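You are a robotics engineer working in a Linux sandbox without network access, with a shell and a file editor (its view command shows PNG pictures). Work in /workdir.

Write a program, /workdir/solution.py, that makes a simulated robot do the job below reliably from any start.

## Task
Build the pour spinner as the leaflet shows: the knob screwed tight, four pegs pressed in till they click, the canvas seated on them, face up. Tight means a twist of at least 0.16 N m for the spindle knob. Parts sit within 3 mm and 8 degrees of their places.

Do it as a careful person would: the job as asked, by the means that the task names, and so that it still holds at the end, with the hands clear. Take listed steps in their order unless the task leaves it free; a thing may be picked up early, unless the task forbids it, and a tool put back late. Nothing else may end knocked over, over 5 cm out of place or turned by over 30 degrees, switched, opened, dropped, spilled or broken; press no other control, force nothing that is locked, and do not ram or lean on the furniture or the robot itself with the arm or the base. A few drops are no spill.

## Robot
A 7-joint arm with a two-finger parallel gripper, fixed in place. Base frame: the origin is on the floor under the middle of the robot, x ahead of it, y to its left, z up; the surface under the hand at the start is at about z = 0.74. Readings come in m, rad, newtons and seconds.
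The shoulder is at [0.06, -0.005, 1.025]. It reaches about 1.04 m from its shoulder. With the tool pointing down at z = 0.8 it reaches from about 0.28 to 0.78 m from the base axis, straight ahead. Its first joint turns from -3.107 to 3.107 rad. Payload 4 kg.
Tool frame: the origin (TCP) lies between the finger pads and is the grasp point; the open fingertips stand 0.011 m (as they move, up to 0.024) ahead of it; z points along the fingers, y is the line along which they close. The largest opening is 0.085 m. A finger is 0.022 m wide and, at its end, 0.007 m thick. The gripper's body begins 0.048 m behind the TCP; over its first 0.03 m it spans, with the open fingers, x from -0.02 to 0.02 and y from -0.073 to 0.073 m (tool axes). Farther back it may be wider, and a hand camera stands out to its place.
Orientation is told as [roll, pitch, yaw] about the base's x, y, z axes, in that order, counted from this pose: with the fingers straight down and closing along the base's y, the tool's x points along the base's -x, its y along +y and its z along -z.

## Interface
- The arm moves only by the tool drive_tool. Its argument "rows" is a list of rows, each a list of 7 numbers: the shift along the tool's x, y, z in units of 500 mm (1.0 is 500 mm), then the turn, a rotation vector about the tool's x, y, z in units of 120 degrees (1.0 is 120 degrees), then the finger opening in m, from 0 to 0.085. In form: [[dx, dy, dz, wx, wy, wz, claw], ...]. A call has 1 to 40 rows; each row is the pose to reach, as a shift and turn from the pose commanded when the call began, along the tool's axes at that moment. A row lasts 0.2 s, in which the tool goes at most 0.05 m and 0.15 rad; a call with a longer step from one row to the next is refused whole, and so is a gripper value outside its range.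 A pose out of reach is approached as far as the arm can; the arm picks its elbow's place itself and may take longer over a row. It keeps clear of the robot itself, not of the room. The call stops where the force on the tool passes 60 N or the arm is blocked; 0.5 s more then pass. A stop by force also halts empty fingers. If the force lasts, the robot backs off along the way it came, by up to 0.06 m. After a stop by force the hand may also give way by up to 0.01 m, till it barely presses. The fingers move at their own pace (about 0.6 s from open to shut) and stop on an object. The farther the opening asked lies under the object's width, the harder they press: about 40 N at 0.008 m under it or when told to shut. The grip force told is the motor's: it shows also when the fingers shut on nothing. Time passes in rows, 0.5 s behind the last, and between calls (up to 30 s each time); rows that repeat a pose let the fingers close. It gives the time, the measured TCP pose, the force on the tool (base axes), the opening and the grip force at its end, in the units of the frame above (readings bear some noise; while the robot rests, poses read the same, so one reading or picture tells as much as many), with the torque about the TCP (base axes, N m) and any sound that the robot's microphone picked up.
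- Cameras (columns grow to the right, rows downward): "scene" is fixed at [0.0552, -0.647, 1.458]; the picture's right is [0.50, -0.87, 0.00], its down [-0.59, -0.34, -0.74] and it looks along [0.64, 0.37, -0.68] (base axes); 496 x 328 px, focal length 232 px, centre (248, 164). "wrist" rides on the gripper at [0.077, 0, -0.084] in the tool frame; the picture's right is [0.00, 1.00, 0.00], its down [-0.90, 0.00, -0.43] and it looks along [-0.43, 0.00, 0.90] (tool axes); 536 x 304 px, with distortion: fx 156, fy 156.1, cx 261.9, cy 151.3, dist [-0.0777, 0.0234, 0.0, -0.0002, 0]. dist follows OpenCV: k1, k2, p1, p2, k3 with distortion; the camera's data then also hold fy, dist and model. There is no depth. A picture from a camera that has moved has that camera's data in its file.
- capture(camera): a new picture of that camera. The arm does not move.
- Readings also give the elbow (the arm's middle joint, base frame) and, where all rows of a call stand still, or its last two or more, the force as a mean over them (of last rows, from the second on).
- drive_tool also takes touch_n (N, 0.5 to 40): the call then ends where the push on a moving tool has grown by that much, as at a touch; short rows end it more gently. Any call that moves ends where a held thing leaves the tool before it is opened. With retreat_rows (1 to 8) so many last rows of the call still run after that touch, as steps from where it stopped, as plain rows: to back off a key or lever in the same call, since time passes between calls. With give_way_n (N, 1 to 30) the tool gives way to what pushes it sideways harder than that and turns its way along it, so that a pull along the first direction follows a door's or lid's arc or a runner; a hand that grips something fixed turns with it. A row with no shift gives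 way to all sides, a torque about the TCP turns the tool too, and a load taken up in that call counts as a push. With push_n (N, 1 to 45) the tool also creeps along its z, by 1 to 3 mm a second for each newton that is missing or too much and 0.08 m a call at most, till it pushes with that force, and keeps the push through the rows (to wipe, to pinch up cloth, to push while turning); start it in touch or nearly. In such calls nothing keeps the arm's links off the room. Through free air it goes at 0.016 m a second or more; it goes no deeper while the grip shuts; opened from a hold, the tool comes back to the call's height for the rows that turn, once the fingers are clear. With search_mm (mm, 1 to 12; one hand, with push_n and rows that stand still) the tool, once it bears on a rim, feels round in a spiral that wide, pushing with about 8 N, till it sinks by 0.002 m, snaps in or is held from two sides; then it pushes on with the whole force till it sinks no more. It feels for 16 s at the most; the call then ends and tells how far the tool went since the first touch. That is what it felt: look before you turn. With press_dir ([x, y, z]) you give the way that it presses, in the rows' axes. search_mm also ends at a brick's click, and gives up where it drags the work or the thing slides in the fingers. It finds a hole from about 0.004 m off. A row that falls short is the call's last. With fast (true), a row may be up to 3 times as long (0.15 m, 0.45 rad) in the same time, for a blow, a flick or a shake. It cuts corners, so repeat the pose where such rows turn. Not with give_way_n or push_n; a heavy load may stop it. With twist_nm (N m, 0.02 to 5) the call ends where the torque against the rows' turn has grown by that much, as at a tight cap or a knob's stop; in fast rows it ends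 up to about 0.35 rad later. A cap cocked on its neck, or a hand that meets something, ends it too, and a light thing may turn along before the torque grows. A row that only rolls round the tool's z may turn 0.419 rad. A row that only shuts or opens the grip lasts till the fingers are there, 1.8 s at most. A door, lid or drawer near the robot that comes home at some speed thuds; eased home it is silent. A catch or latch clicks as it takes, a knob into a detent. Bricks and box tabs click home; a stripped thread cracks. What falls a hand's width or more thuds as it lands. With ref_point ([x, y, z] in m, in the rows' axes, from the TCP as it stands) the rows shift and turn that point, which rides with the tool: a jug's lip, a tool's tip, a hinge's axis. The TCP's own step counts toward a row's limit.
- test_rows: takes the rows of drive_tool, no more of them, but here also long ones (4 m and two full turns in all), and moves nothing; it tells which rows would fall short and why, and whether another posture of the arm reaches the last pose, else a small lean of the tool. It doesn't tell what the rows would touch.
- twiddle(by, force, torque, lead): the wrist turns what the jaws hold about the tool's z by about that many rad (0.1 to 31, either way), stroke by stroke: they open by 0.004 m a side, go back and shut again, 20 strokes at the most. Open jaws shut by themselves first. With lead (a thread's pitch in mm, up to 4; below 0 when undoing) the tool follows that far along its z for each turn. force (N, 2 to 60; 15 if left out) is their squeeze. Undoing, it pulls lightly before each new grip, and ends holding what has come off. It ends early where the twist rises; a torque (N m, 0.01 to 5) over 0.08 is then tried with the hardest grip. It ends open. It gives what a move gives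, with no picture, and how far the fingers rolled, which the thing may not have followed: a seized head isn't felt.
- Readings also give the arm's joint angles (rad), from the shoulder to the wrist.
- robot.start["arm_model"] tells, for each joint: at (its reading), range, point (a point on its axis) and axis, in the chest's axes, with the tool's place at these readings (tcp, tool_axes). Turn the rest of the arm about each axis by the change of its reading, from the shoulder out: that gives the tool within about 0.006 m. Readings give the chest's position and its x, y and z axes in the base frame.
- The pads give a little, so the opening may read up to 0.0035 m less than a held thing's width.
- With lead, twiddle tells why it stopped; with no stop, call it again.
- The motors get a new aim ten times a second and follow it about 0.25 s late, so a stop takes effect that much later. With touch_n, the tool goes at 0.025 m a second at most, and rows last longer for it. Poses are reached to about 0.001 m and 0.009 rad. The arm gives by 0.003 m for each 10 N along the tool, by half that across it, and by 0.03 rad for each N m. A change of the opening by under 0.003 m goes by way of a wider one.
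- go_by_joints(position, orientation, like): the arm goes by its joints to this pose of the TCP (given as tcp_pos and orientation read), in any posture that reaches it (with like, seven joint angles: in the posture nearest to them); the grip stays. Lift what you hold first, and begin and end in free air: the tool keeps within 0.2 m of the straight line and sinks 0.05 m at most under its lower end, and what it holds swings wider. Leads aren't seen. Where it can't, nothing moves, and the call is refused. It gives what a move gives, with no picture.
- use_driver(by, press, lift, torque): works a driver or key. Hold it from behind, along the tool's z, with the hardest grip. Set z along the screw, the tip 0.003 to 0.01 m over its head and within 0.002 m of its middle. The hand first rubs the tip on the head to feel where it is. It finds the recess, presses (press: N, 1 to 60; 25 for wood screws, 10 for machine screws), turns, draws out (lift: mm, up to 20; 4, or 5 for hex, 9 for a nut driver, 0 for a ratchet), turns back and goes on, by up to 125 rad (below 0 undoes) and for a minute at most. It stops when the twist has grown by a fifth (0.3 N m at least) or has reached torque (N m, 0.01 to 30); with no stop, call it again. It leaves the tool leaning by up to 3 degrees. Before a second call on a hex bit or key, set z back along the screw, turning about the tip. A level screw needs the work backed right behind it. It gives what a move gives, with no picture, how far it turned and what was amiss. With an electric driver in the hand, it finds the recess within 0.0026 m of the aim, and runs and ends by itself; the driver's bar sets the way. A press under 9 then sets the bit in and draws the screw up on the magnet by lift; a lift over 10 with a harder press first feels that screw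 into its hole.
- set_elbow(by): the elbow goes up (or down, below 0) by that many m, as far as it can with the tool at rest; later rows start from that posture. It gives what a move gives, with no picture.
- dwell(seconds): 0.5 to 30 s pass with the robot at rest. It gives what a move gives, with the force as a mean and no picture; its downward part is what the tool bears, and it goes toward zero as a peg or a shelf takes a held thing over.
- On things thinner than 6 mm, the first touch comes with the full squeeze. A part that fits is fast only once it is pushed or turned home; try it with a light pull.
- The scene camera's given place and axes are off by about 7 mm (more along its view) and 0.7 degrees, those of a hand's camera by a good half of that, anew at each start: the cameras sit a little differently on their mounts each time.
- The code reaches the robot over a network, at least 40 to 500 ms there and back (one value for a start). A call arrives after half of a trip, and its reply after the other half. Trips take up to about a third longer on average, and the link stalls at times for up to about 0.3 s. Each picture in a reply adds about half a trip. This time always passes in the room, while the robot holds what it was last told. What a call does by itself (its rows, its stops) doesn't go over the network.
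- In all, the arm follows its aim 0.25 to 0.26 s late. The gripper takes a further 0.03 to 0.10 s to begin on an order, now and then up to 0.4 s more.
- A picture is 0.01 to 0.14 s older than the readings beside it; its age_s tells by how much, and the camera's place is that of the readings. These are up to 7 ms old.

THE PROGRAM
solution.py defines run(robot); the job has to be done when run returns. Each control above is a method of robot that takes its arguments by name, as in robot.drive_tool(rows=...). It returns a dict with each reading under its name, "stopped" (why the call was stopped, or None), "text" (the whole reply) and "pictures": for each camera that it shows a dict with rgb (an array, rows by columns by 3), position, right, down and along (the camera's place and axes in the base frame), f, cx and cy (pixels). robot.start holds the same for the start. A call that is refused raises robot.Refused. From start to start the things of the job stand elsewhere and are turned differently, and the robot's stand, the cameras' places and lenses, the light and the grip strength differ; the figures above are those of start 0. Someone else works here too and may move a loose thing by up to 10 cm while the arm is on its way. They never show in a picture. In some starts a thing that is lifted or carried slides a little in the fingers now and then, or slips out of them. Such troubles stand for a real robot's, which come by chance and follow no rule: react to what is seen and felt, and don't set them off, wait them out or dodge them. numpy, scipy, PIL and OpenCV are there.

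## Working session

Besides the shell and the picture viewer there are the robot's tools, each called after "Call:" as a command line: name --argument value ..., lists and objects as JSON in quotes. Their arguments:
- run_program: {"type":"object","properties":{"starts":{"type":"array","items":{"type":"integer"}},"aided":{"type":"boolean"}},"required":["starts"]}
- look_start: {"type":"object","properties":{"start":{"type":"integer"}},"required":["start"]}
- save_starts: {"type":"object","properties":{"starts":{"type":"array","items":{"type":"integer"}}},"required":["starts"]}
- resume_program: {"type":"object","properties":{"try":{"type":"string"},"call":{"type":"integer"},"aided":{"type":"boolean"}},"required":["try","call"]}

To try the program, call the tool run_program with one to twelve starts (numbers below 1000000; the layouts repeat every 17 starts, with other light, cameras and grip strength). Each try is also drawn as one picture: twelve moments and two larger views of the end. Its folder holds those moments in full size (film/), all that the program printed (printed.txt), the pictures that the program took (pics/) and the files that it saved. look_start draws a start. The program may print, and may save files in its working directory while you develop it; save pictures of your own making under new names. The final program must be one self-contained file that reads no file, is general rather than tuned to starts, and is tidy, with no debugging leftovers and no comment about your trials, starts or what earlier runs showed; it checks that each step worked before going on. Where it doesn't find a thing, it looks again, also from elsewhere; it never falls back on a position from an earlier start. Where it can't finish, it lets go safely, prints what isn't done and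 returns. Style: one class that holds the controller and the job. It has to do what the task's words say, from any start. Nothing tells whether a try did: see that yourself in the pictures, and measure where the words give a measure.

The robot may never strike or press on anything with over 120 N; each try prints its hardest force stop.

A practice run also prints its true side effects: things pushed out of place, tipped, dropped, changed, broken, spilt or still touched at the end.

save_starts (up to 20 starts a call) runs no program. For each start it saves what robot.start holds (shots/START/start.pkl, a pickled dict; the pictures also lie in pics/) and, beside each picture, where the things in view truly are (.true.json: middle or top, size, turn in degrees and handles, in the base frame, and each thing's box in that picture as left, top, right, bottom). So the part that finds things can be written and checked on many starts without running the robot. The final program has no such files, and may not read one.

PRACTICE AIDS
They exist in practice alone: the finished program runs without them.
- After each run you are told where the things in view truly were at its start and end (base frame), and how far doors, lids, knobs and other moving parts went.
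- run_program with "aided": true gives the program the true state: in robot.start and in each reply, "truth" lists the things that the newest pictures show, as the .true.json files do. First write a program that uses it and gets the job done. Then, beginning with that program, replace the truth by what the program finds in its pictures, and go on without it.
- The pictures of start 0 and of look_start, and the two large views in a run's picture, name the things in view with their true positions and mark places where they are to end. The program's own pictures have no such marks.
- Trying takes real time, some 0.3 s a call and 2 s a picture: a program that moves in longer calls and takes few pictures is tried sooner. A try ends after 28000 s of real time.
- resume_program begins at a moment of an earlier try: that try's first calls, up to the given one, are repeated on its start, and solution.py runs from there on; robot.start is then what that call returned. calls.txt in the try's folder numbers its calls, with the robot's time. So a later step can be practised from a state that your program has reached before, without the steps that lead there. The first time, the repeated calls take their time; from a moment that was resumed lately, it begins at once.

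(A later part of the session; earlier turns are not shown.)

View /workdir/v/scene0.png

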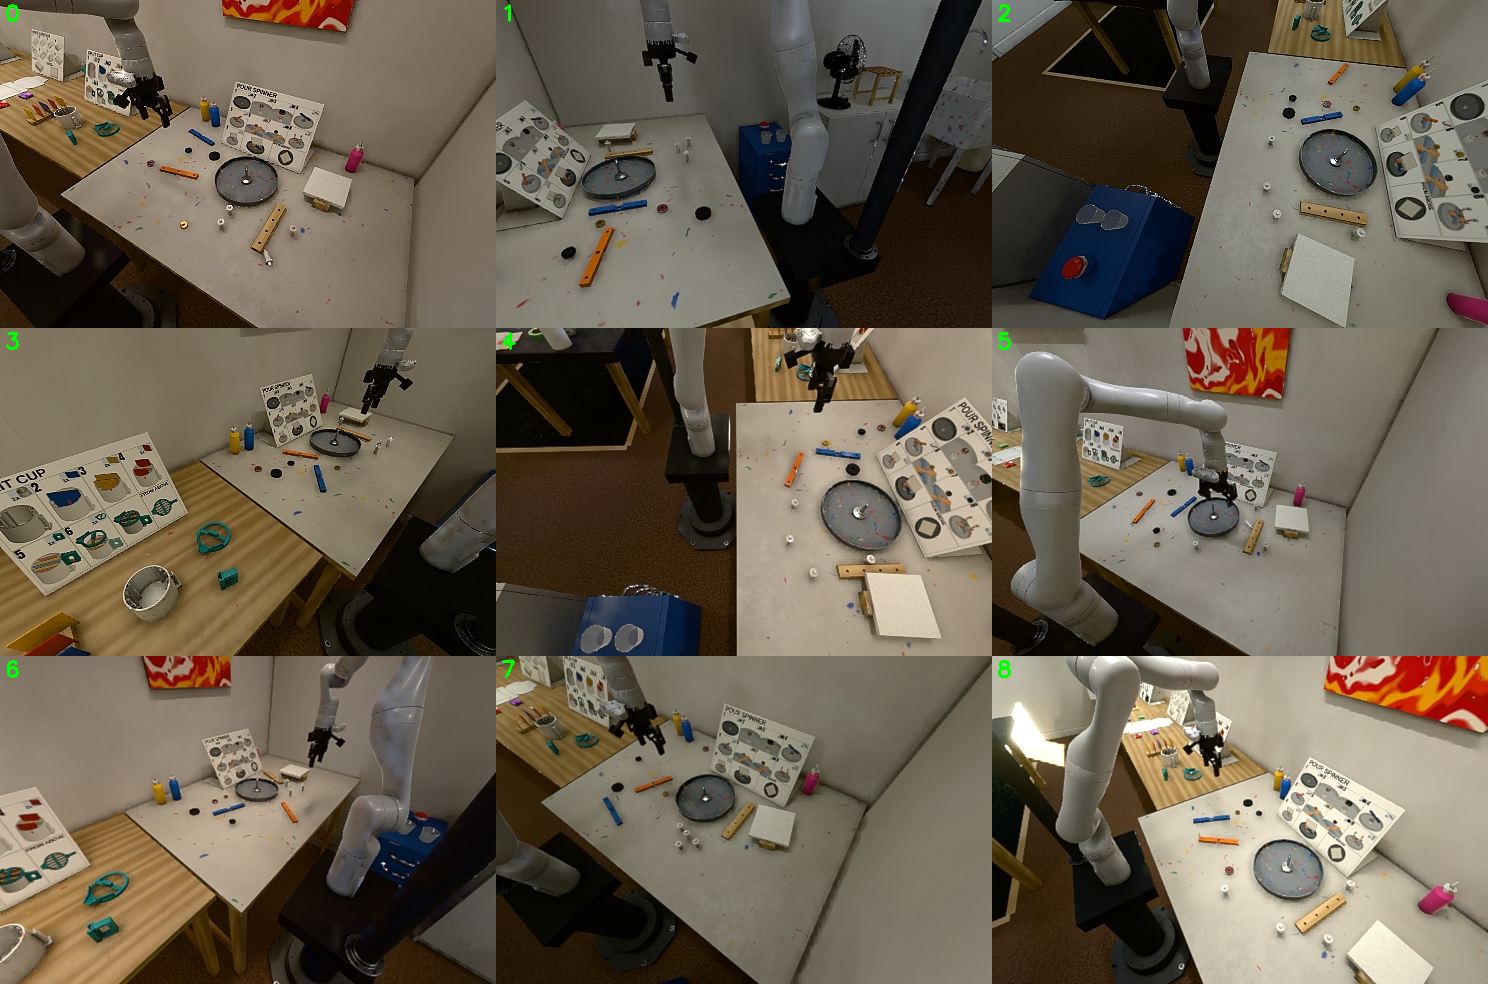

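View /workdir/v/scene1.png

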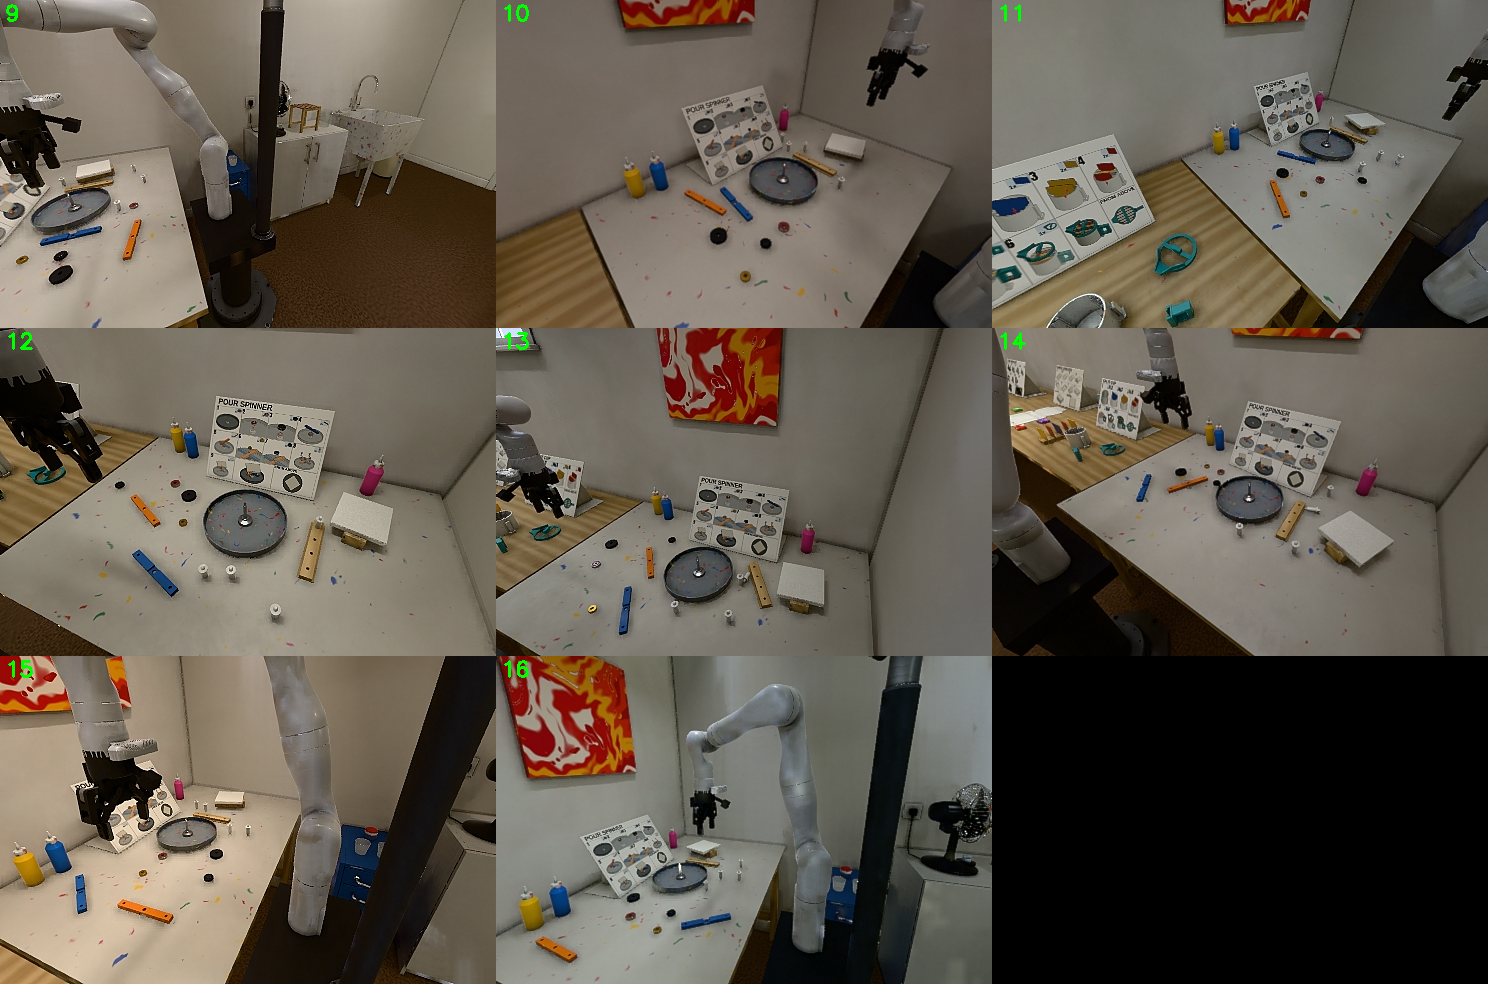

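View /workdir/v/wrist0.png

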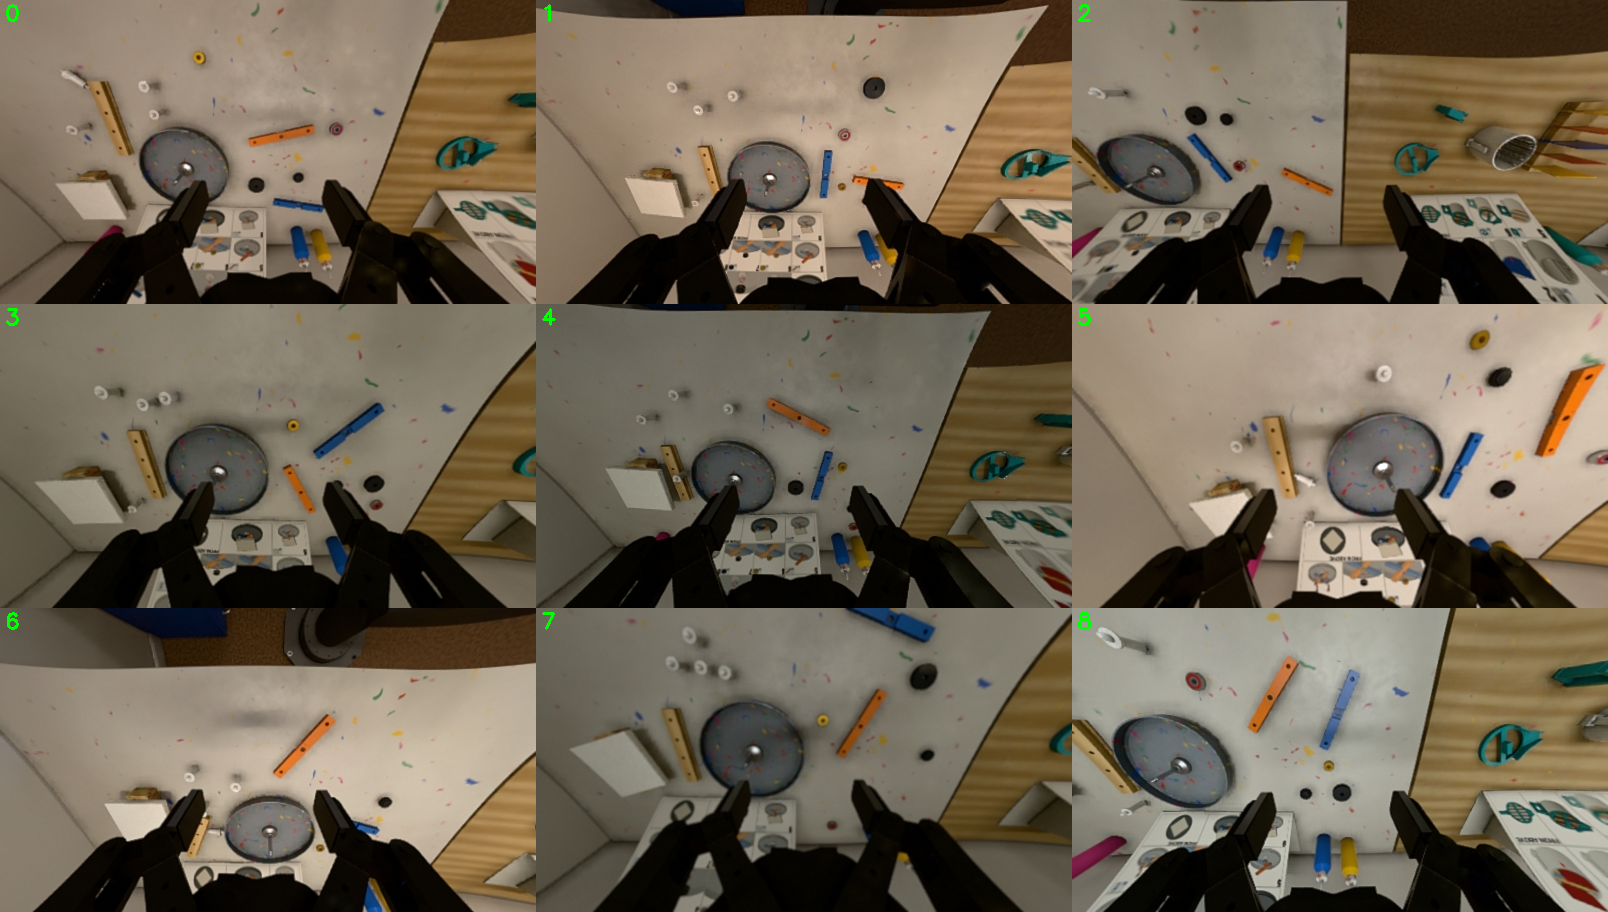

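```bash
cd /workdir; python3 -c "
import pickle,json,numpy as np
np.set_printoptions(precision=4,suppress=True)
names={}
for s in range(17):
    d=pickle.load(open(f'shots/{s}/start.pkl','rb'))
    w=d['pictures']['wrist'];c=d['pictures']['scene']
    print(s,d['tcp_pos'],d['orientation'],d['joint angles'],d['chest position'],'W',w['f'],w['fy'],w['cx'],w['cy'],w['dist'],'S',c['f'],c['position'])
    for n in ['scene','wrist']:
        for x in json.load(open(f'shots/{s}/pics/000_{n}.true.json'))['things']:
            names.setdefault(x['name'],{})[s]=x
for n,v in names.items():
    print(n,set(tuple(x['size']) for x in v.values()), set(k for x in v.values() for k in x))
for n in ['spinner base','peg rack','canvas rest','pour leaflet']:
  for k in names:
    if k.split()[-1]==n.split()[-1]:
      print(k,[(s,x['centre'],x['yaw']) for s,x in names[k].items()])
"
```

```text
0 [0.4507, -0.0907, 1.0657] [0.0, 0.0, 0.0] [0.063, 0.223, 0.375, 1.552, -0.082, 1.382, -2.822] [-0.0, -0.0001, 1.0247] W 156.0 156.1 261.9 151.3 [-0.0777  0.0234  0.     -0.0002  0.    ] S 231.9 [ 0.0552 -0.647   1.458 ]
1 [0.3971, -0.2721, 1.0865] [0.0, 0.0, 0.0] [-0.365, 0.298, 0.447, 1.395, -0.127, 1.477, -2.335] [0.0, 0.0001, 1.0248] W 156.0 156.1 261.9 151.3 [-0.0777  0.0234  0.     -0.0002  0.    ] S 241.6 [0.398  0.4934 1.2991]
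2 [0.4789, 0.2562, 1.0811] [0.0, 0.0, 0.0] [0.38, 0.454, -0.286, 1.178, 0.124, 1.525, 2.498] [0.0, -0.0, 1.0249] W 156.0 156.1 261.9 151.3 [-0.0777  0.0234  0.     -0.0002  0.    ] S 166.2 [ 0.3992 -0.6465  1.2961]
3 [0.4815, -0.2524, 1.0069] [0.0, 0.0, 0.0] [-0.208, 0.49, 0.541, 1.395, -0.253, 1.325, -2.384] [-0.0, -0.0, 1.0248] W 156.0 156.1 261.9 151.3 [-0.0777  0.0234  0.     -0.0002  0.    ] S 203.0 [0.2244 0.6459 1.2979]
4 [0.4179, -0.1264, 1.0773] [0.0, 0.0, 0.0] [0.206, 0.18, 0.67, 1.592, -0.113, 1.408, -2.667] [-0.0001, 0.0001, 1.0249] W 156.0 156.1 261.9 151.3 [-0.0777  0.0234  0.     -0.0002  0.    ] S 223.0 [ 0.2201 -0.6458  1.4564]
5 [0.5124, -0.1806, 0.9839] [0.0, 0.0, 0.0] [0.047, 0.527, 0.695, 1.463, -0.344, 1.276, -2.461] [0.0001, 0.0, 1.0247] W 156.0 156.1 261.9 151.3 [-0.0777  0.0234  0.     -0.0002  0.    ] S 191.9 [ 0.0558 -0.4972  1.4585]
6 [0.363, -0.3446, 0.9897] [0.0, 0.0, 0.0] [-0.827, 0.403, 0.037, 1.534, -0.016, 1.206, -2.276] [-0.0, -0.0, 1.0247] W 156.0 156.1 261.9 151.3 [-0.0777  0.0234  0.     -0.0002  0.    ] S 191.9 [0.0542 0.495  1.2987]
7 [0.5409, -0.0539, 1.0212] [0.0, 0.0, 0.0] [0.335, 0.494, 0.731, 1.393, -0.33, 1.377, -2.742] [-0.0, -0.0, 1.0248] W 156.0 156.1 261.9 151.3 [-0.0777  0.0234  0.     -0.0002  0.    ] S 206.8 [ 0.2238 -0.6474  1.4567]
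8 [0.52, 0.0722, 1.0179] [0.0, 0.0, 0.0] [-0.408, 0.565, -0.951, 1.426, 0.459, 1.382, 2.588] [0.0001, 0.0001, 1.0246] W 156.0 156.1 261.9 151.3 [-0.0777  0.0234  0.     -0.0002  0.    ] S 218.9 [ 0.2231 -0.6448  1.4579]
9 [0.4743, 0.1048, 1.0875] [0.002, -0.002, -0.002] [-0.464, 0.504, -1.187, 1.374, 0.464, 1.564, 2.463] [0.0001, 0.0001, 1.0248] W 156.0 156.1 261.9 151.3 [-0.0777  0.0234  0.     -0.0002  0.    ] S 195.1 [0.217  0.6434 1.2998]
10 [0.458, -0.2928, 1.0599] [0.0, -0.002, 0.0] [-0.337, 0.464, 0.504, 1.251, -0.22, 1.477, -2.325] [0.0, 0.0, 1.0247] W 156.0 156.1 261.9 151.3 [-0.0777  0.0234  0.     -0.0002  0.    ] S 225.9 [0.225  0.4955 1.2988]
11 [0.27, -0.3719, 1.041] [0.0, 0.0, 0.0] [-1.038, 0.295, 0.03, 1.524, -0.009, 1.325, -2.073] [-0.0002, -0.0001, 1.0248] W 156.0 156.1 261.9 151.3 [-0.0777  0.0234  0.     -0.0002  0.    ] S 200.2 [0.225  0.4959 1.2985]
12 [0.4107, -0.1199, 1.083] [0.0, 0.0, 0.0] [0.201, 0.152, 0.634, 1.6, -0.091, 1.421, -2.698] [0.0001, 0.0, 1.0249] W 156.0 156.1 261.9 151.3 [-0.0777  0.0234  0.     -0.0002  0.    ] S 230.7 [ 0.2257 -0.4979  1.298 ]
13 [0.4292, 0.1879, 1.0509] [0.0, 0.0, 0.0] [0.017, 0.319, -0.621, 1.522, 0.188, 1.36, 2.487] [0.0001, -0.0, 1.0248] W 156.0 156.1 261.9 151.3 [-0.0777  0.0234  0.     -0.0002  0.    ] S 245.6 [ 0.0567 -0.6473  1.4597]
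14 [0.5388, -0.0703, 1.0266] [0.0, 0.0, 0.0] [0.304, 0.492, 0.74, 1.381, -0.33, 1.395, -2.707] [-0.0, 0.0, 1.0248] W 156.0 156.1 261.9 151.3 [-0.0777  0.0234  0.     -0.0002  0.    ] S 219.3 [ 0.0554 -0.6465  1.2985]
15 [0.4211, 0.1849, 1.0726] [0.0, 0.0, 0.0] [0.038, 0.279, -0.579, 1.494, 0.154, 1.414, 2.517] [-0.0002, 0.0, 1.0248] W 156.0 156.1 261.9 151.3 [-0.0777  0.0234  0.     -0.0002  0.    ] S 238.2 [0.0525 0.4932 1.2998]
16 [0.4496, -0.0967, 1.0546] [0.0, 0.0, 0.0] [0.225, 0.244, 0.609, 1.587, -0.143, 1.356, -2.74] [0.0002, 0.0001, 1.0248] W 156.0 156.1 261.9 151.3 [-0.0777  0.0234  0.     -0.0002  0.    ] S 225.1 [0.0525 0.6425 1.3016]
ball bearing {(0.035, 0.033, 0.011)} {'foot_top_z', 'box', 'yaw', 'name', 'centre', 'size', 'tilt'}
hub disc {(0.052, 0.049, 0.014)} {'foot_top_z', 'box', 'yaw', 'name', 'centre', 'size', 'tilt'}
brass collar {(0.026, 0.025, 0.01)} {'foot_top_z', 'box', 'yaw', 'name', 'centre', 'size', 'tilt'}
blue spinner arm {(0.176, 0.022, 0.014)} {'foot_top_z', 'box', 'yaw', 'name', 'centre', 'size', 'tilt'}
orange spinner arm {(0.176, 0.022, 0.014)} {'foot_top_z', 'box', 'yaw', 'name', 'centre', 'size', 'tilt'}
square canvas {(0.15, 0.15, 0.016)} {'foot_top_z', 'box', 'yaw', 'name', 'centre', 'size', 'tilt'}
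canvas peg {(0.024, 0.024, 0.055)} {'foot_top_z', 'box', 'yaw', 'name', 'centre', 'size', 'tilt'}
spindle knob {(0.034, 0.032, 0.018)} {'foot_top_z', 'box', 'yaw', 'name', 'centre', 'size', 'tilt'}
spinner base {(0.26, 0.26, 0.09)} {'foot_top_z', 'box', 'yaw', 'name', 'centre', 'size', 'tilt'}
spout ring {(0.128, 0.109, 0.027)} {'foot_top_z', 'box', 'yaw', 'name', 'centre', 'size', 'tilt'}
peg rack {(0.044, 0.2, 0.016)} {'foot_top_z', 'box', 'yaw', 'name', 'centre', 'size', 'tilt'}
canvas rest {(0.06, 0.17, 0.04)} {'foot_top_z', 'box', 'yaw', 'name', 'centre', 'size', 'tilt'}
pour spinner leaflet {(0.42, 0.193, 0.265)} {'foot_top_z', 'box', 'yaw', 'name', 'centre', 'size', 'tilt'}
blue squeeze bottle {(0.05, 0.05, 0.158)} {'foot_top_z', 'box', 'yaw', 'name', 'centre', 'size', 'tilt'}
spinner base [(0, [0.621, -0.32, 0.785], -90.0), (1, [0.621, -0.37, 0.785], -90.0), (3, [0.621, -0.37, 0.785], -90.0), (4, [0.621, -0.32, 0.785], -90.0), (5, [0.621, -0.07, 0.785], -90.0), (6, [0.671, -0.32, 0.785], -90.0), (7, [0.621, -0.17, 0.785], -90.0), (10, [0.621, -0.07, 0.785], -90.0), (14, [0.621, -0.32, 0.785], -90.0), (16, [0.671, -0.22, 0.785], -90.0)]
peg rack [(3, [0.606, -0.56, 0.748], -90.0), (5, [0.6, -0.3, 0.748], -86.0), (7, [0.606, -0.36, 0.748], -90.0), (10, [0.606, -0.26, 0.748], -90.0)]
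canvas rest [(5, [0.743, -0.432, 0.76], -76.0), (10, [0.564, -0.44, 0.76], -72.0)]
pour spinner leaflet [(5, [0.895, -0.06, 0.873], -91.0), (7, [0.87, -0.276, 0.873], -91.0)]
```

```bash
cd /workdir; mkdir -p dev; cat > dev/base.py <<'EOF'
import numpy as np, cv2, pickle, time
from scipy.spatial.transform import Rotation as Rot
np.set_printoptions(precision=4, suppress=True, linewidth=160)
R0 = np.diag([-1.0, 1.0, -1.0])
def rot(roll=0, pitch=0, yaw=0):
    return Rot.from_euler('xyz', [roll, pitch, yaw]).as_matrix() @ R0
class B:
    def __init__(s, robot):
        s.r = robot; s.take(robot.start); s.claw = 0.085; s.n = 0; s.log=[]
        s.p_cmd, s.R_cmd = s.p.copy(), s.R.copy()
    def take(s, rep):
        s.rep = rep
        if 'tcp_pos' in rep:
            s.p = np.array(rep['tcp_pos']); s.R = rot(*rep['orientation'])
        return rep
    def rows(s, pts, step=0.045, ang=0.14):
        rows = []; p0, R0_ = s.p, s.R
        lp, lR = p0, R0_
        for p, R, c in pts:
            p = np.asarray(p, float)
            w = Rot.from_matrix(lR.T @ R).as_rotvec()
            n = max(1, int(np.ceil(max(np.linalg.norm(p - lp) / step, np.linalg.norm(w) / ang))))
            for i in range(1, n + 1):
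                q = lp + (p - lp) * i / n; Q = lR @ Rot.from_rotvec(w * i / n).as_matrix()
                rows.append([*(R0_.T @ (q - p0) / 0.5), *(Rot.from_matrix(R0_.T @ Q).as_rotvec() / np.radians(120)), c])
            lp, lR = p, R
        return [[float(v) for v in r] for r in rows]
    def go(s, p, R=None, claw=None, step=0.045, hold=0, **kw):
        if claw is not None: s.claw = claw
        R = s.R if R is None else R
        rows = s.rows([(p, R, s.claw)], step)
        rows += [rows[-1]] * hold
        if len(rows) > 40:
            s.take(s.r.drive_tool(rows=rows[:40], **kw)); return s.go(p, R, None, step, hold, **kw)
        rep = s.take(s.r.drive_tool(rows=rows, **kw))
        print('go', np.array(p), '->', s.p, np.array(rep['orientation']), 'F', rep['ft_force'], 'M', rep['moment'], 'w', rep['grip_width'], rep['gripper_force'], rep['stopped'], 't', rep['time_s'], list(rep.get('pictures',{})))
        return rep
    def snap(s, name, cam='wrist'):
        rep = s.take(s.r.capture(camera=cam))
        pic = dict(rep['pictures'][cam]); pic['tcp']=s.p; pic['R']=s.R; pic['truth']=rep.get('truth'); pic['width']=rep.get('grip_width')
        pickle.dump(pic, open(f'{name}.pkl', 'wb'))
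        return pic
    def cam_at(s, c, R):
        return np.asarray(c) - R @ np.array([0.077, 0, -0.084])
EOF
cat dev/base.py > solution.py; cat >> solution.py <<'EOF'
def run(robot):
    b = B(robot)
    print(robot.start.get('truth'))
    rep=b.go([0.5,-0.3,1.05], rot())
    print(rep['text']); print({k:v for k,v in rep.items() if k not in('pictures','text')})
    b.snap('a0')
    R = rot(0,-1.0,0)
    for i,(c) in enumerate([[0.60,-0.38,1.02],[0.66,-0.30,1.05],[0.66,-0.40,1.05],[0.66,-0.50,1.05],[0.64,-0.50,0.96],[0.64,-0.40,0.96],[0.64,-0.30,0.96]]):
        b.go(b.cam_at(c,rot(0,-1.0,0))+[0,0,0.0], R, hold=1)
        b.snap(f'l{i}')
    print(b.rep['text'])
EOF
```

```text
(no output)
```

```bash
cd /workdir; python3 -c "
exec(open('dev/base.py').read())
R=rot(0,-1.0,0);print(R)
for c in [[0.66,-0.40,1.05],[0.64,-0.4,0.96]]:
  print(np.array(c)-R@np.array([0.077,0,-0.084]), R@np.array([-.43,0,.9]))
d=pickle.load(open('shots/0/start.pkl','rb'))['pictures']['scene']
def ray(u,v):
  r=d['along']+d['right']*(u-d['cx'])/d['f']+d['down']*(v-d['cy'])/d['f'];return r
for u,v in [(665/3,432/3),(900/3,520/3)]:
  r=ray(u,v);print(d['position']+r*(0.74-d['position'][2])/r[2])
for u,v in [(708/3,243/3),(972/3,313/3)]:
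  r=ray(u,v);print(d['position']+r*(1.005-d['position'][2])/r[2])
"
```

```text
[[-0.5403  0.      0.8415]
 [ 0.      1.      0.    ]
 [-0.8415  0.     -0.5403]]
[ 0.7723 -0.4     1.0694] [ 0.9897  0.     -0.1244]
[ 0.7523 -0.4     0.9794] [ 0.9897  0.     -0.1244]
[ 0.7914 -0.0677  0.74  ]
[ 0.791  -0.4842  0.74  ]
[ 0.9512 -0.0633  1.005 ]
[ 0.937  -0.4877  1.005 ]
```

```bash
cd /workdir; cat dev/base.py > solution.py; cat >> solution.py <<'EOF'
def run(robot):
    b = B(robot)
    print(robot.start.get('truth'))
    rep=b.go([0.5,-0.3,1.05], rot())
    print(rep['text']); print({k:v for k,v in rep.items() if k not in('pictures','text')})
    b.snap('a0')
    R = rot(0,-0.85,0)
    for i,(c) in enumerate([[0.68,-0.276,1.06],[0.78,-0.15,1.04],[0.78,-0.276,1.04],[0.78,-0.40,1.04],[0.735,-0.40,0.96],[0.735,-0.276,0.96],[0.735,-0.15,0.96],[0.70,-0.15,0.905],[0.70,-0.276,0.92],[0.70,-0.40,0.905]]):
        b.go(b.cam_at(c,R), R, hold=1)
        b.snap(f'l{i}')
    print(b.rep['text'])
    b.go([0.7,-0.4,1.05],R)
    b.go([0.5,-0.3,1.05], rot())
EOF
```

```text
(no output)
```

Call:
run_program --starts '[0]' --aided true

```text
start 0: the program ran to its end; ended at 30 s after 24 calls; force stops 0; side effects: none; picture: runs/002_start0/film.png
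truly, at the start (base frame, m): ball bearing middle [0.501, 0.108, 0.745], turned -154.0 degrees; hub disc middle [0.684, -0.111, 0.747], turned -69.0 degrees; brass collar middle [0.331, -0.234, 0.745], turned 91.0 degrees; blue spinner arm middle [0.771, 0.033, 0.747], turned -102.0 degrees; orange spinner arm middle [0.519, -0.042, 0.747], turned 103.0 degrees; square canvas middle [0.719, -0.624, 0.788], turned -89.0 degrees; canvas peg middle [0.486, -0.575, 0.767], turned -162.0 degrees; canvas peg middle [0.371, -0.54, 0.75], turned 111.0 degrees; canvas peg middle [0.388, -0.355, 0.767], turned 135.0 degrees; canvas peg middle [0.451, -0.349, 0.767], turned -141.0 degrees; spindle knob middle [0.654, 0.019, 0.749], turned 99.0 degrees; spinner base middle [0.621, -0.32, 0.785], turned -90.0 degrees
truly, at the end (base frame, m): ball bearing middle [0.501, 0.108, 0.745], turned -154.0 degrees; hub disc middle [0.684, -0.111, 0.747], turned -69.0 degrees; brass collar middle [0.331, -0.234, 0.745], turned 91.0 degrees; blue spinner arm middle [0.771, 0.033, 0.747], turned -102.0 degrees; orange spinner arm middle [0.519, -0.042, 0.747], turned 103.0 degrees; square canvas middle [0.719, -0.624, 0.788], turned -89.0 degrees; canvas peg middle [0.486, -0.575, 0.767], turned -162.0 degrees; canvas peg middle [0.371, -0.54, 0.75], turned 111.0 degrees; canvas peg middle [0.388, -0.355, 0.767], turned 135.0 degrees; canvas peg middle [0.451, -0.349, 0.767], turned -141.0 degrees; spindle knob middle [0.654, 0.019, 0.749], turned 99.0 degrees; spinner base middle [0.621, -0.32, 0.785], turned -90.0 degrees; peg rack middle [0.475, -0.498, 0.748], turned -91.0 degrees; pour spinner leaflet middle [0.874, -0.291, 0.873], turned -91.0 degrees
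name': 'canvas peg', 'centre': [0.451, -0.349, 0.767], 'size': [0.024, 0.024, 0.055], 'yaw': -141.0, 'tilt': 0, 'foot_top_z': [0.74, 0.795]}, {'name': 'spindle knob', 'centre': [0.654, 0.019, 0.749], 'size': [0.034, 0.032, 0.018], 'yaw': 99.0, 'tilt': 0, 'foot_top_z': [0.74, 0.757]}, {'name': 'spinner base', 'centre': [0.621, -0.32, 0.785], 'size': [0.26, 0.26, 0.09], 'yaw': -90.0, 'tilt': 0, 'foot_top_z': [0.74, 0.83]}, {'name': 'peg rack', 'centre': [0.475, -0.498, 0.748], 'size': [0.044, 0.2, 0.016], 'yaw': -91.0, 'tilt': 0, 'foot_top_z': [0.74, 0.756]}, {'name': 'pour spinner leaflet', 'centre': [0.874, -0.291, 0.873], 'size': [0.42, 0.193, 0.265], 'yaw': -91.0, 'tilt': 0, 'foot_top_z': [0.74, 1.005]}]}
go [ 0.7939 -0.276   1.0624] -> [ 0.7935 -0.2748  1.0597] [-0.002 -0.848 -0.004] F [1.0, -0.2, 0.4] M [0.01, -0.05, -0.01] w 0.0851 0.0 None t 5.8 []
go [ 0.8939 -0.15    1.0424] -> [ 0.8944 -0.1481  1.042 ] [-0.002 -0.854  0.007] F [0.4, -0.5, -1.1] M [0.01, -0.02, 0.0] w 0.0851 0.0 None t 7.9 []
go [ 0.8939 -0.276   1.0424] -> [ 0.8946 -0.2787  1.043 ] [ 0.009 -0.848 -0.003] F [0.6, 0.7, 0.1] M [-0.01, -0.02, -0.06] w 0.0851 0.1 None t 9.9 []
go [ 0.8939 -0.4     1.0424] -> [ 0.8912 -0.3679  1.0416] [-0.005 -0.853  0.   ] F [-0.2, 0.3, 0.5] M [0.01, 0.02, 0.02] w 0.0851 0.1 None t 12.8 []
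go [ 0.8489 -0.4     0.9624] -> [ 0.8496 -0.4004  0.9635] [-0.005 -0.855  0.   ] F [-0.2, -0.2, -0.4] M [0.0, 0.0, -0.01] w 0.0851 0.1 None t 15.0 []
go [ 0.8489 -0.276   0.9624] -> [ 0.8481 -0.2753  0.9617] [ 0.007 -0.848 -0.003] F [0.1, 0.0, -0.4] M [0.02, 0.02, 0.0] w 0.0851 0.1 None t 16.9 []
go [ 0.8489 -0.15    0.9624] -> [ 0.8489 -0.1515  0.9631] [-0.007 -0.848  0.007] F [0.3, -0.1, 0.6] M [0.01, 0.01, 0.0] w 0.0851 0.1 None t 18.9 []
go [ 0.8139 -0.15    0.9074] -> [ 0.8125 -0.1495  0.9076] [ 0.    -0.852  0.002] F [-0.3, 0.8, 0.5] M [0.04, 0.05, -0.02] w 0.0851 0.0 None t 20.6 []
go [ 0.8139 -0.276   0.9224] -> [ 0.8147 -0.2759  0.9239] [ 0.006 -0.849 -0.007] F [0.5, 0.1, 0.4] M [0.04, 0.02, 0.0] w 0.0851 0.0 None t 23.2 []
go [ 0.8139 -0.4     0.9074] -> [ 0.8149 -0.3972  0.9046] [-0.005 -0.848  0.002] F [0.8, -0.4, 0.2] M [0.02, 0.02, 0.03] w 0.0851 0.3 None t 25.0 []
taken
go [ 0.7  -0.4   1.05] -> [ 0.6998 -0.4025  1.0504] [ 0.    -0.85   0.004] F [0.2, 0.3, 0.0] M [-0.02, 0.01, 0.03] w 0.0851 0.0 None t 27.8 []
go [ 0.5  -0.3   1.05] -> [ 0.5001 -0.3008  1.0518] [-0.002 -0.003 -0.007] F [0.0, 0.3, -0.3] M [-0.03, 0.06, 0.03] w 0.0851 0.0 None t 29.9 []
```

```bash
cd /workdir; ls runs/002_start0 runs/002_start0/*/; cat runs/002_start0/calls.txt | head; sed -n 2,30p runs/002_start0/printed.txt | cut -c1-600 | head -20; python3 -c "
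import pickle,cv2,numpy as np,glob
ims=[]
for i in range(10):
    f=glob.glob(f'runs/002_start0/**/l{i}.pkl',recursive=True)[0]
    im=pickle.load(open(f,'rb'))['rgb'][::-1,::-1,::-1]
    ims.append(im)
cv2.imwrite('v/a.png',cv2.resize(ims[0],None,fx=3,fy=3,interpolation=cv2.INTER_CUBIC))
o=[ims[k] for k in [1,2,3,6,5,4,7,8,9]]
cv2.imwrite('v/b.png',np.vstack([np.hstack(o[i*3:i*3+3]) for i in range(3)]))
"
```

```text
runs/002_start0:
a0.pkl
calls.txt
film
film.png
l0.pkl
l1.pkl
l2.pkl
l3.pkl
l4.pkl
l5.pkl
l6.pkl
l7.pkl
l8.pkl
l9.pkl
pics
printed.txt
solution.py

runs/002_start0/film/:
00_0s.png
01_0s.png
02_6s.png
03_6s.png
04_13s.png
05_13s.png
06_19s.png
07_19s.png
08_25s.png
09_25s.png
10_30s.png
11_30s.png

runs/002_start0/pics/:
000_scene.json
000_scene.png
000_wrist.json
000_wrist.png
002_wrist.json
002_wrist.png
005_wrist.json
005_wrist.png
007_wrist.json
007_wrist.png
009_wrist.json
009_wrist.png
012_wrist.json
012_wrist.png
014_wrist.json
014_wrist.png
016_wrist.json
016_wrist.png
019_wrist.json
019_wrist.png
021_wrist.json
021_wrist.png
023_wrist.json
023_wrist.png
026_wrist.json
026_wrist.png
1 2.4 s drive_tool
2 2.6 s capture
3 5.8 s drive_tool
4 6.0 s capture
5 7.9 s drive_tool
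6 8.1 s capture
7 9.9 s drive_tool
8 10.1 s capture
9 12.8 s drive_tool
10 13.0 s capture
go [ 0.5  -0.3   1.05] -> [ 0.5003 -0.3004  1.0522] [0. 0. 0.] F [-0.5, -0.1, 0.3] M [0.0, -0.04, -0.02] w 0.0851 0.1 None t 2.4 []
time_s: 2.4
tcp_pos: [0.5003, -0.3004, 1.0522]
orientation: [0.0, 0.0, 0.0]
ft_force: [-0.5, -0.1, 0.3]
moment: [0.0, -0.04, -0.02]
grip_width: 0.0851
gripper_force: 0.1
joint angles: [-0.363, 0.564, 0.461, 1.107, -0.239, 1.52, -2.372]
elbow: [0.2703, -0.0881, 1.3782]
joints allow a turn about the tool's z of: [0.873, -6.109]
chest position: [-0.0, -0.0001, 1.0247]
chest axes: [[1.0, 0.0, 0.0], [0.0, 1.0, 0.0], [0.0, 0.0, 1.0]]
{'stopped': None, 'time_s': 2.4, 'tcp_pos': [0.5003, -0.3004, 1.0522], 'orientation': [0.0, 0.0, 0.0], 'ft_force': [-0.5, -0.1, 0.3], 'moment': [0.0, -0.04, -0.02], 'grip_width': 0.0851, 'gripper_force': 0.1, 'joint angles': [-0.363, 0.564, 0.461, 1.107, -0.239, 1.52, -2.372], 'elbow': [0.2703, -0.0881, 1.3782], "joints allow a turn about the tool's z of": [0.873, -6.109], 'chest position': [-0.0, -0.0001, 1.0247], 'chest axes': [[1.0, 0.0, 0.0], [0.0, 1.0, 0.0], [0.0, 0.0, 1.0]], 'truth': [{'name': 'ball bearing', 'centre': [0.501, 0.108, 0.745], 'size': [0.035, 0.033, 0.011], 'yaw': -154.0, 
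go [ 0.7939 -0.276   1.0624] -> [ 0.7935 -0.2748  1.0597] [-0.002 -0.848 -0.004] F [1.0, -0.2, 0.4] M [0.01, -0.05, -0.01] w 0.0851 0.0 None t 5.8 []
go [ 0.8939 -0.15    1.0424] -> [ 0.8944 -0.1481  1.042 ] [-0.002 -0.854  0.007] F [0.4, -0.5, -1.1] M [0.01, -0.02, 0.0] w 0.0851 0.0 None t 7.9 []
go [ 0.8939 -0.276   1.0424] -> [ 0.8946 -0.2787  1.043 ] [ 0.009 -0.848 -0.003] F [0.6, 0.7, 0.1] M [-0.01, -0.02, -0.06] w 0.0851 0.1 None t 9.9 []
go [ 0.8939 -0.4     1.0424] -> [ 0.8912 -0.3679  1.0416] [-0.005 -0.853  0.   ] F [-0.2, 0.3, 0.5] M [0.01, 0.02, 0.02] w 0.0851 0.1 None t 12.8 []
go [ 0.8489 -0.4     0.9624] -> [ 0.8496 -0.4004  0.9635] [-0.005 -0.855  0.   ] F [-0.2, -0.2, -0.4] M [0.0, 0.0, -0.01] w 0.0851 0.1 None t 15.0 []
go [ 0.8489 -0.276   0.9624] -> [ 0.8481 -0.2753  0.9617] [ 0.007 -0.848 -0.003] F [0.1, 0.0, -0.4] M [0.02, 0.02, 0.0] w 0.0851 0.1 None t 16.9 []
```

View /workdir/v/b.png

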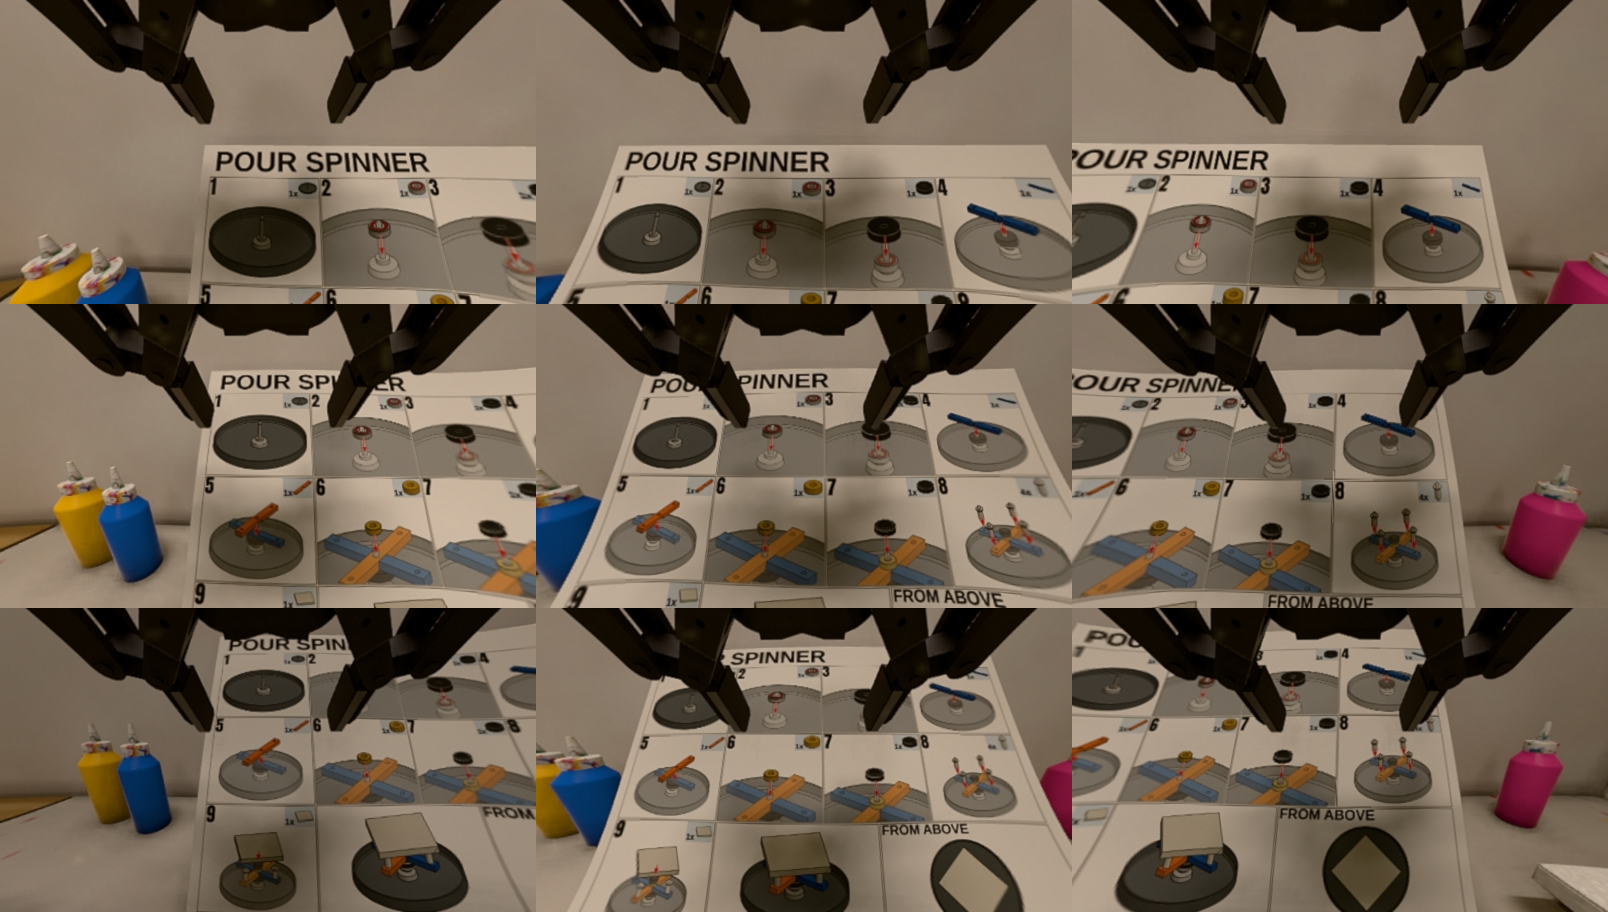

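```bash
cd /workdir; python3 -c "
import pickle,cv2,numpy as np,glob
def L(i): return np.ascontiguousarray(pickle.load(open(f'runs/002_start0/l{i}.pkl','rb'))['rgb'][::-1,::-1,::-1])
def c(i,x,y,w=130,h=110):
    im=L(i)[y:y+h,x:x+w]; im=cv2.resize(im,(520,440),interpolation=cv2.INTER_LANCZOS4); return np.clip(im*1.5,0,255).astype(np.uint8)
o=[c(2,170,180),c(3,175,180),c(3,300,180),c(6,195,175),c(5,170,175),c(4,255,175),c(7,195,193),c(9,55,193),c(9,230,193)]
cv2.imwrite('v/b.png',np.vstack([np.hstack(o[i*3:i*3+3]) for i in range(3)]))
"
```

```text
(no output)
```

View /workdir/v/b.png

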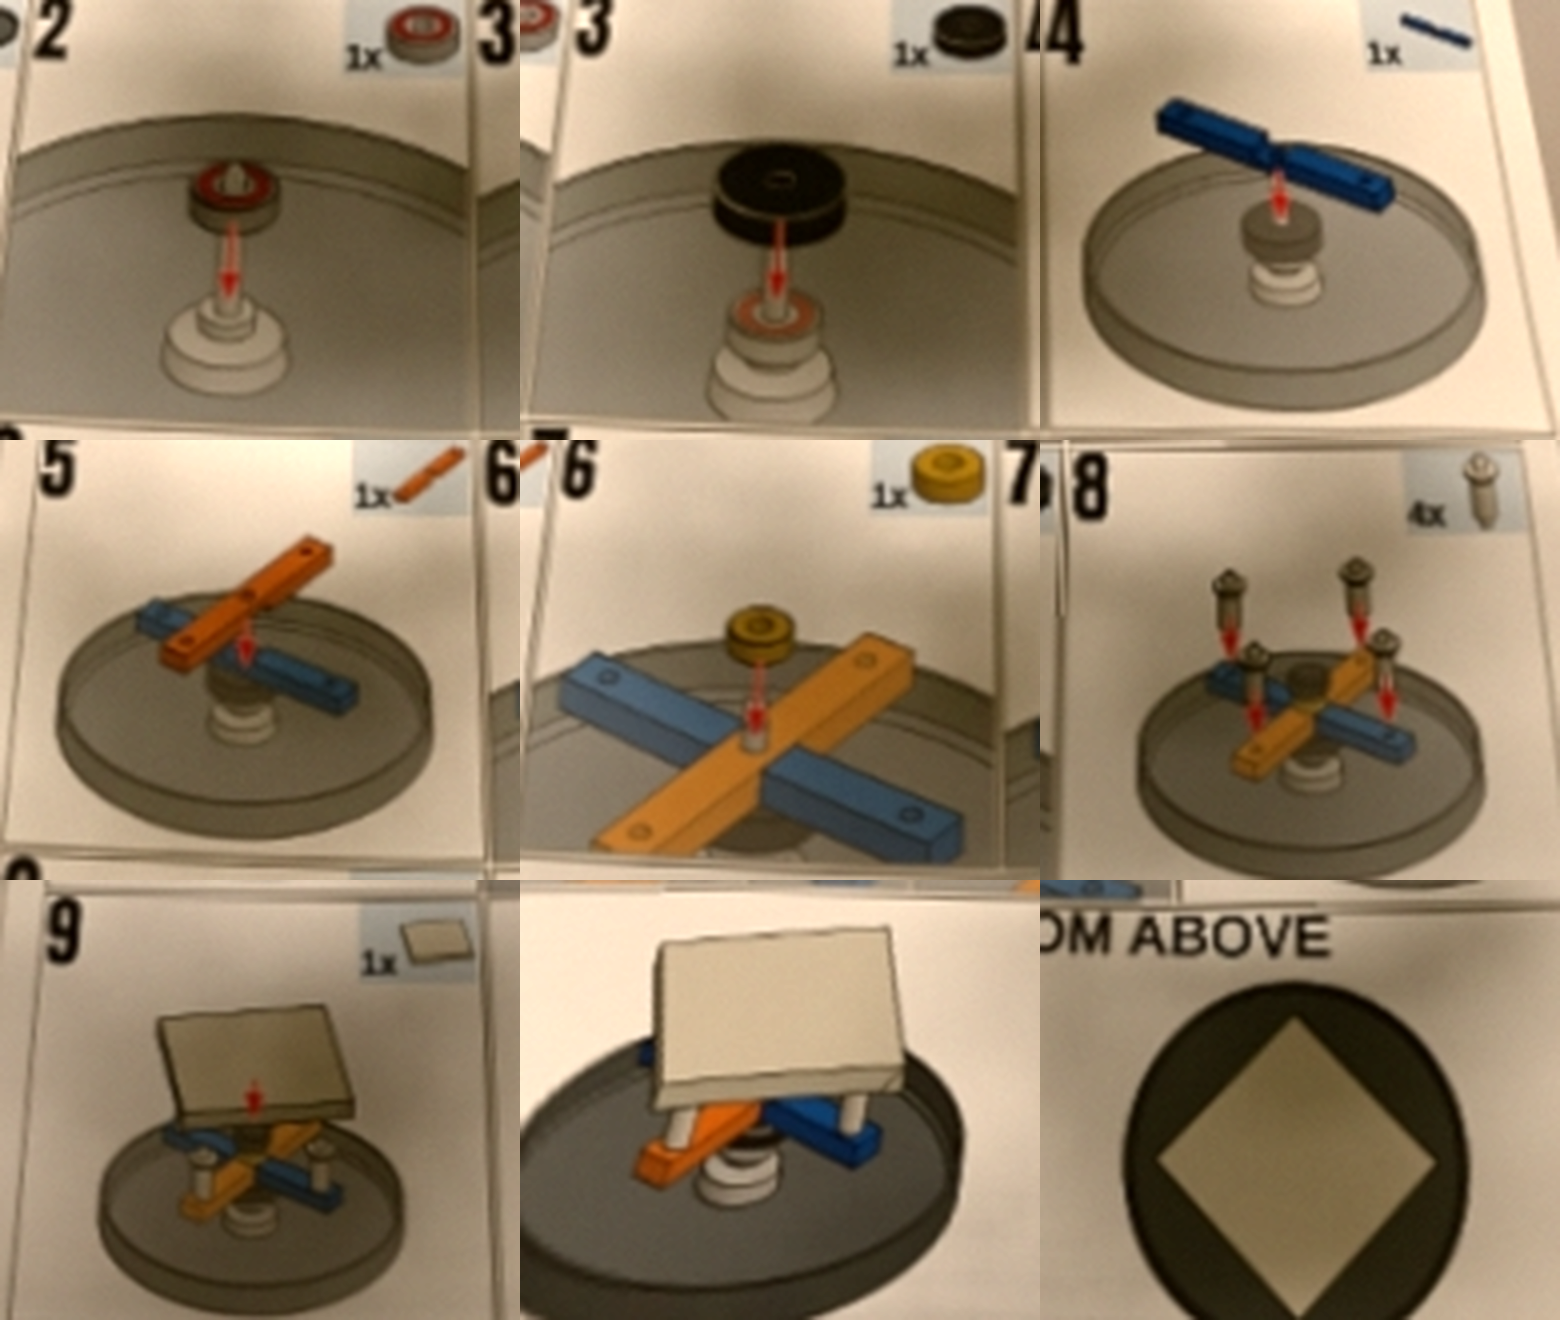

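```bash
cd /workdir; cat dev/base.py > solution.py; cat >> solution.py <<'EOF'
def run(robot):
    b = B(robot)
    T = robot.start['truth']
    def look(name, tgt, dist, pitch=0.0, yaw=0.0, up=True):
        R = rot(0,pitch,yaw)
        p = np.array(tgt) - R @ np.array([0.012,0,dist])
        if up:
            b.go([b.p[0],b.p[1],0.93]); b.go([p[0],p[1],0.93],R)
        b.go(p,R,hold=2); b.snap(name)
    look('bearing',[0.501,0.108,0.745],0.025)
    look('orange',[0.519,-0.042,0.747],0.03)
    look('knob',[0.654,0.019,0.749],0.025)
    look('blue',[0.771,0.033,0.747],0.03)
    look('hub',[0.684,-0.111,0.747],0.025)
    look('collar',[0.331,-0.234,0.745],0.025)
    look('spindle',[0.621,-0.32,0.81],0.03)
    look('spindle2',[0.621,-0.32,0.80],0.0,pitch=-0.5)
    look('peg',[0.388,-0.355,0.78],0.02)
    look('peg2',[0.486,-0.575,0.775],0.0,pitch=-0.6,yaw=-1.4)
    look('lying',[0.371,-0.54,0.75],0.03,yaw=-1.2)
    look('canvas',[0.66,-0.624,0.79],0.05,pitch=-0.9,yaw=-0.3)
    b.go([b.p[0],b.p[1],0.95])
EOF
```

```text
(no output)
```

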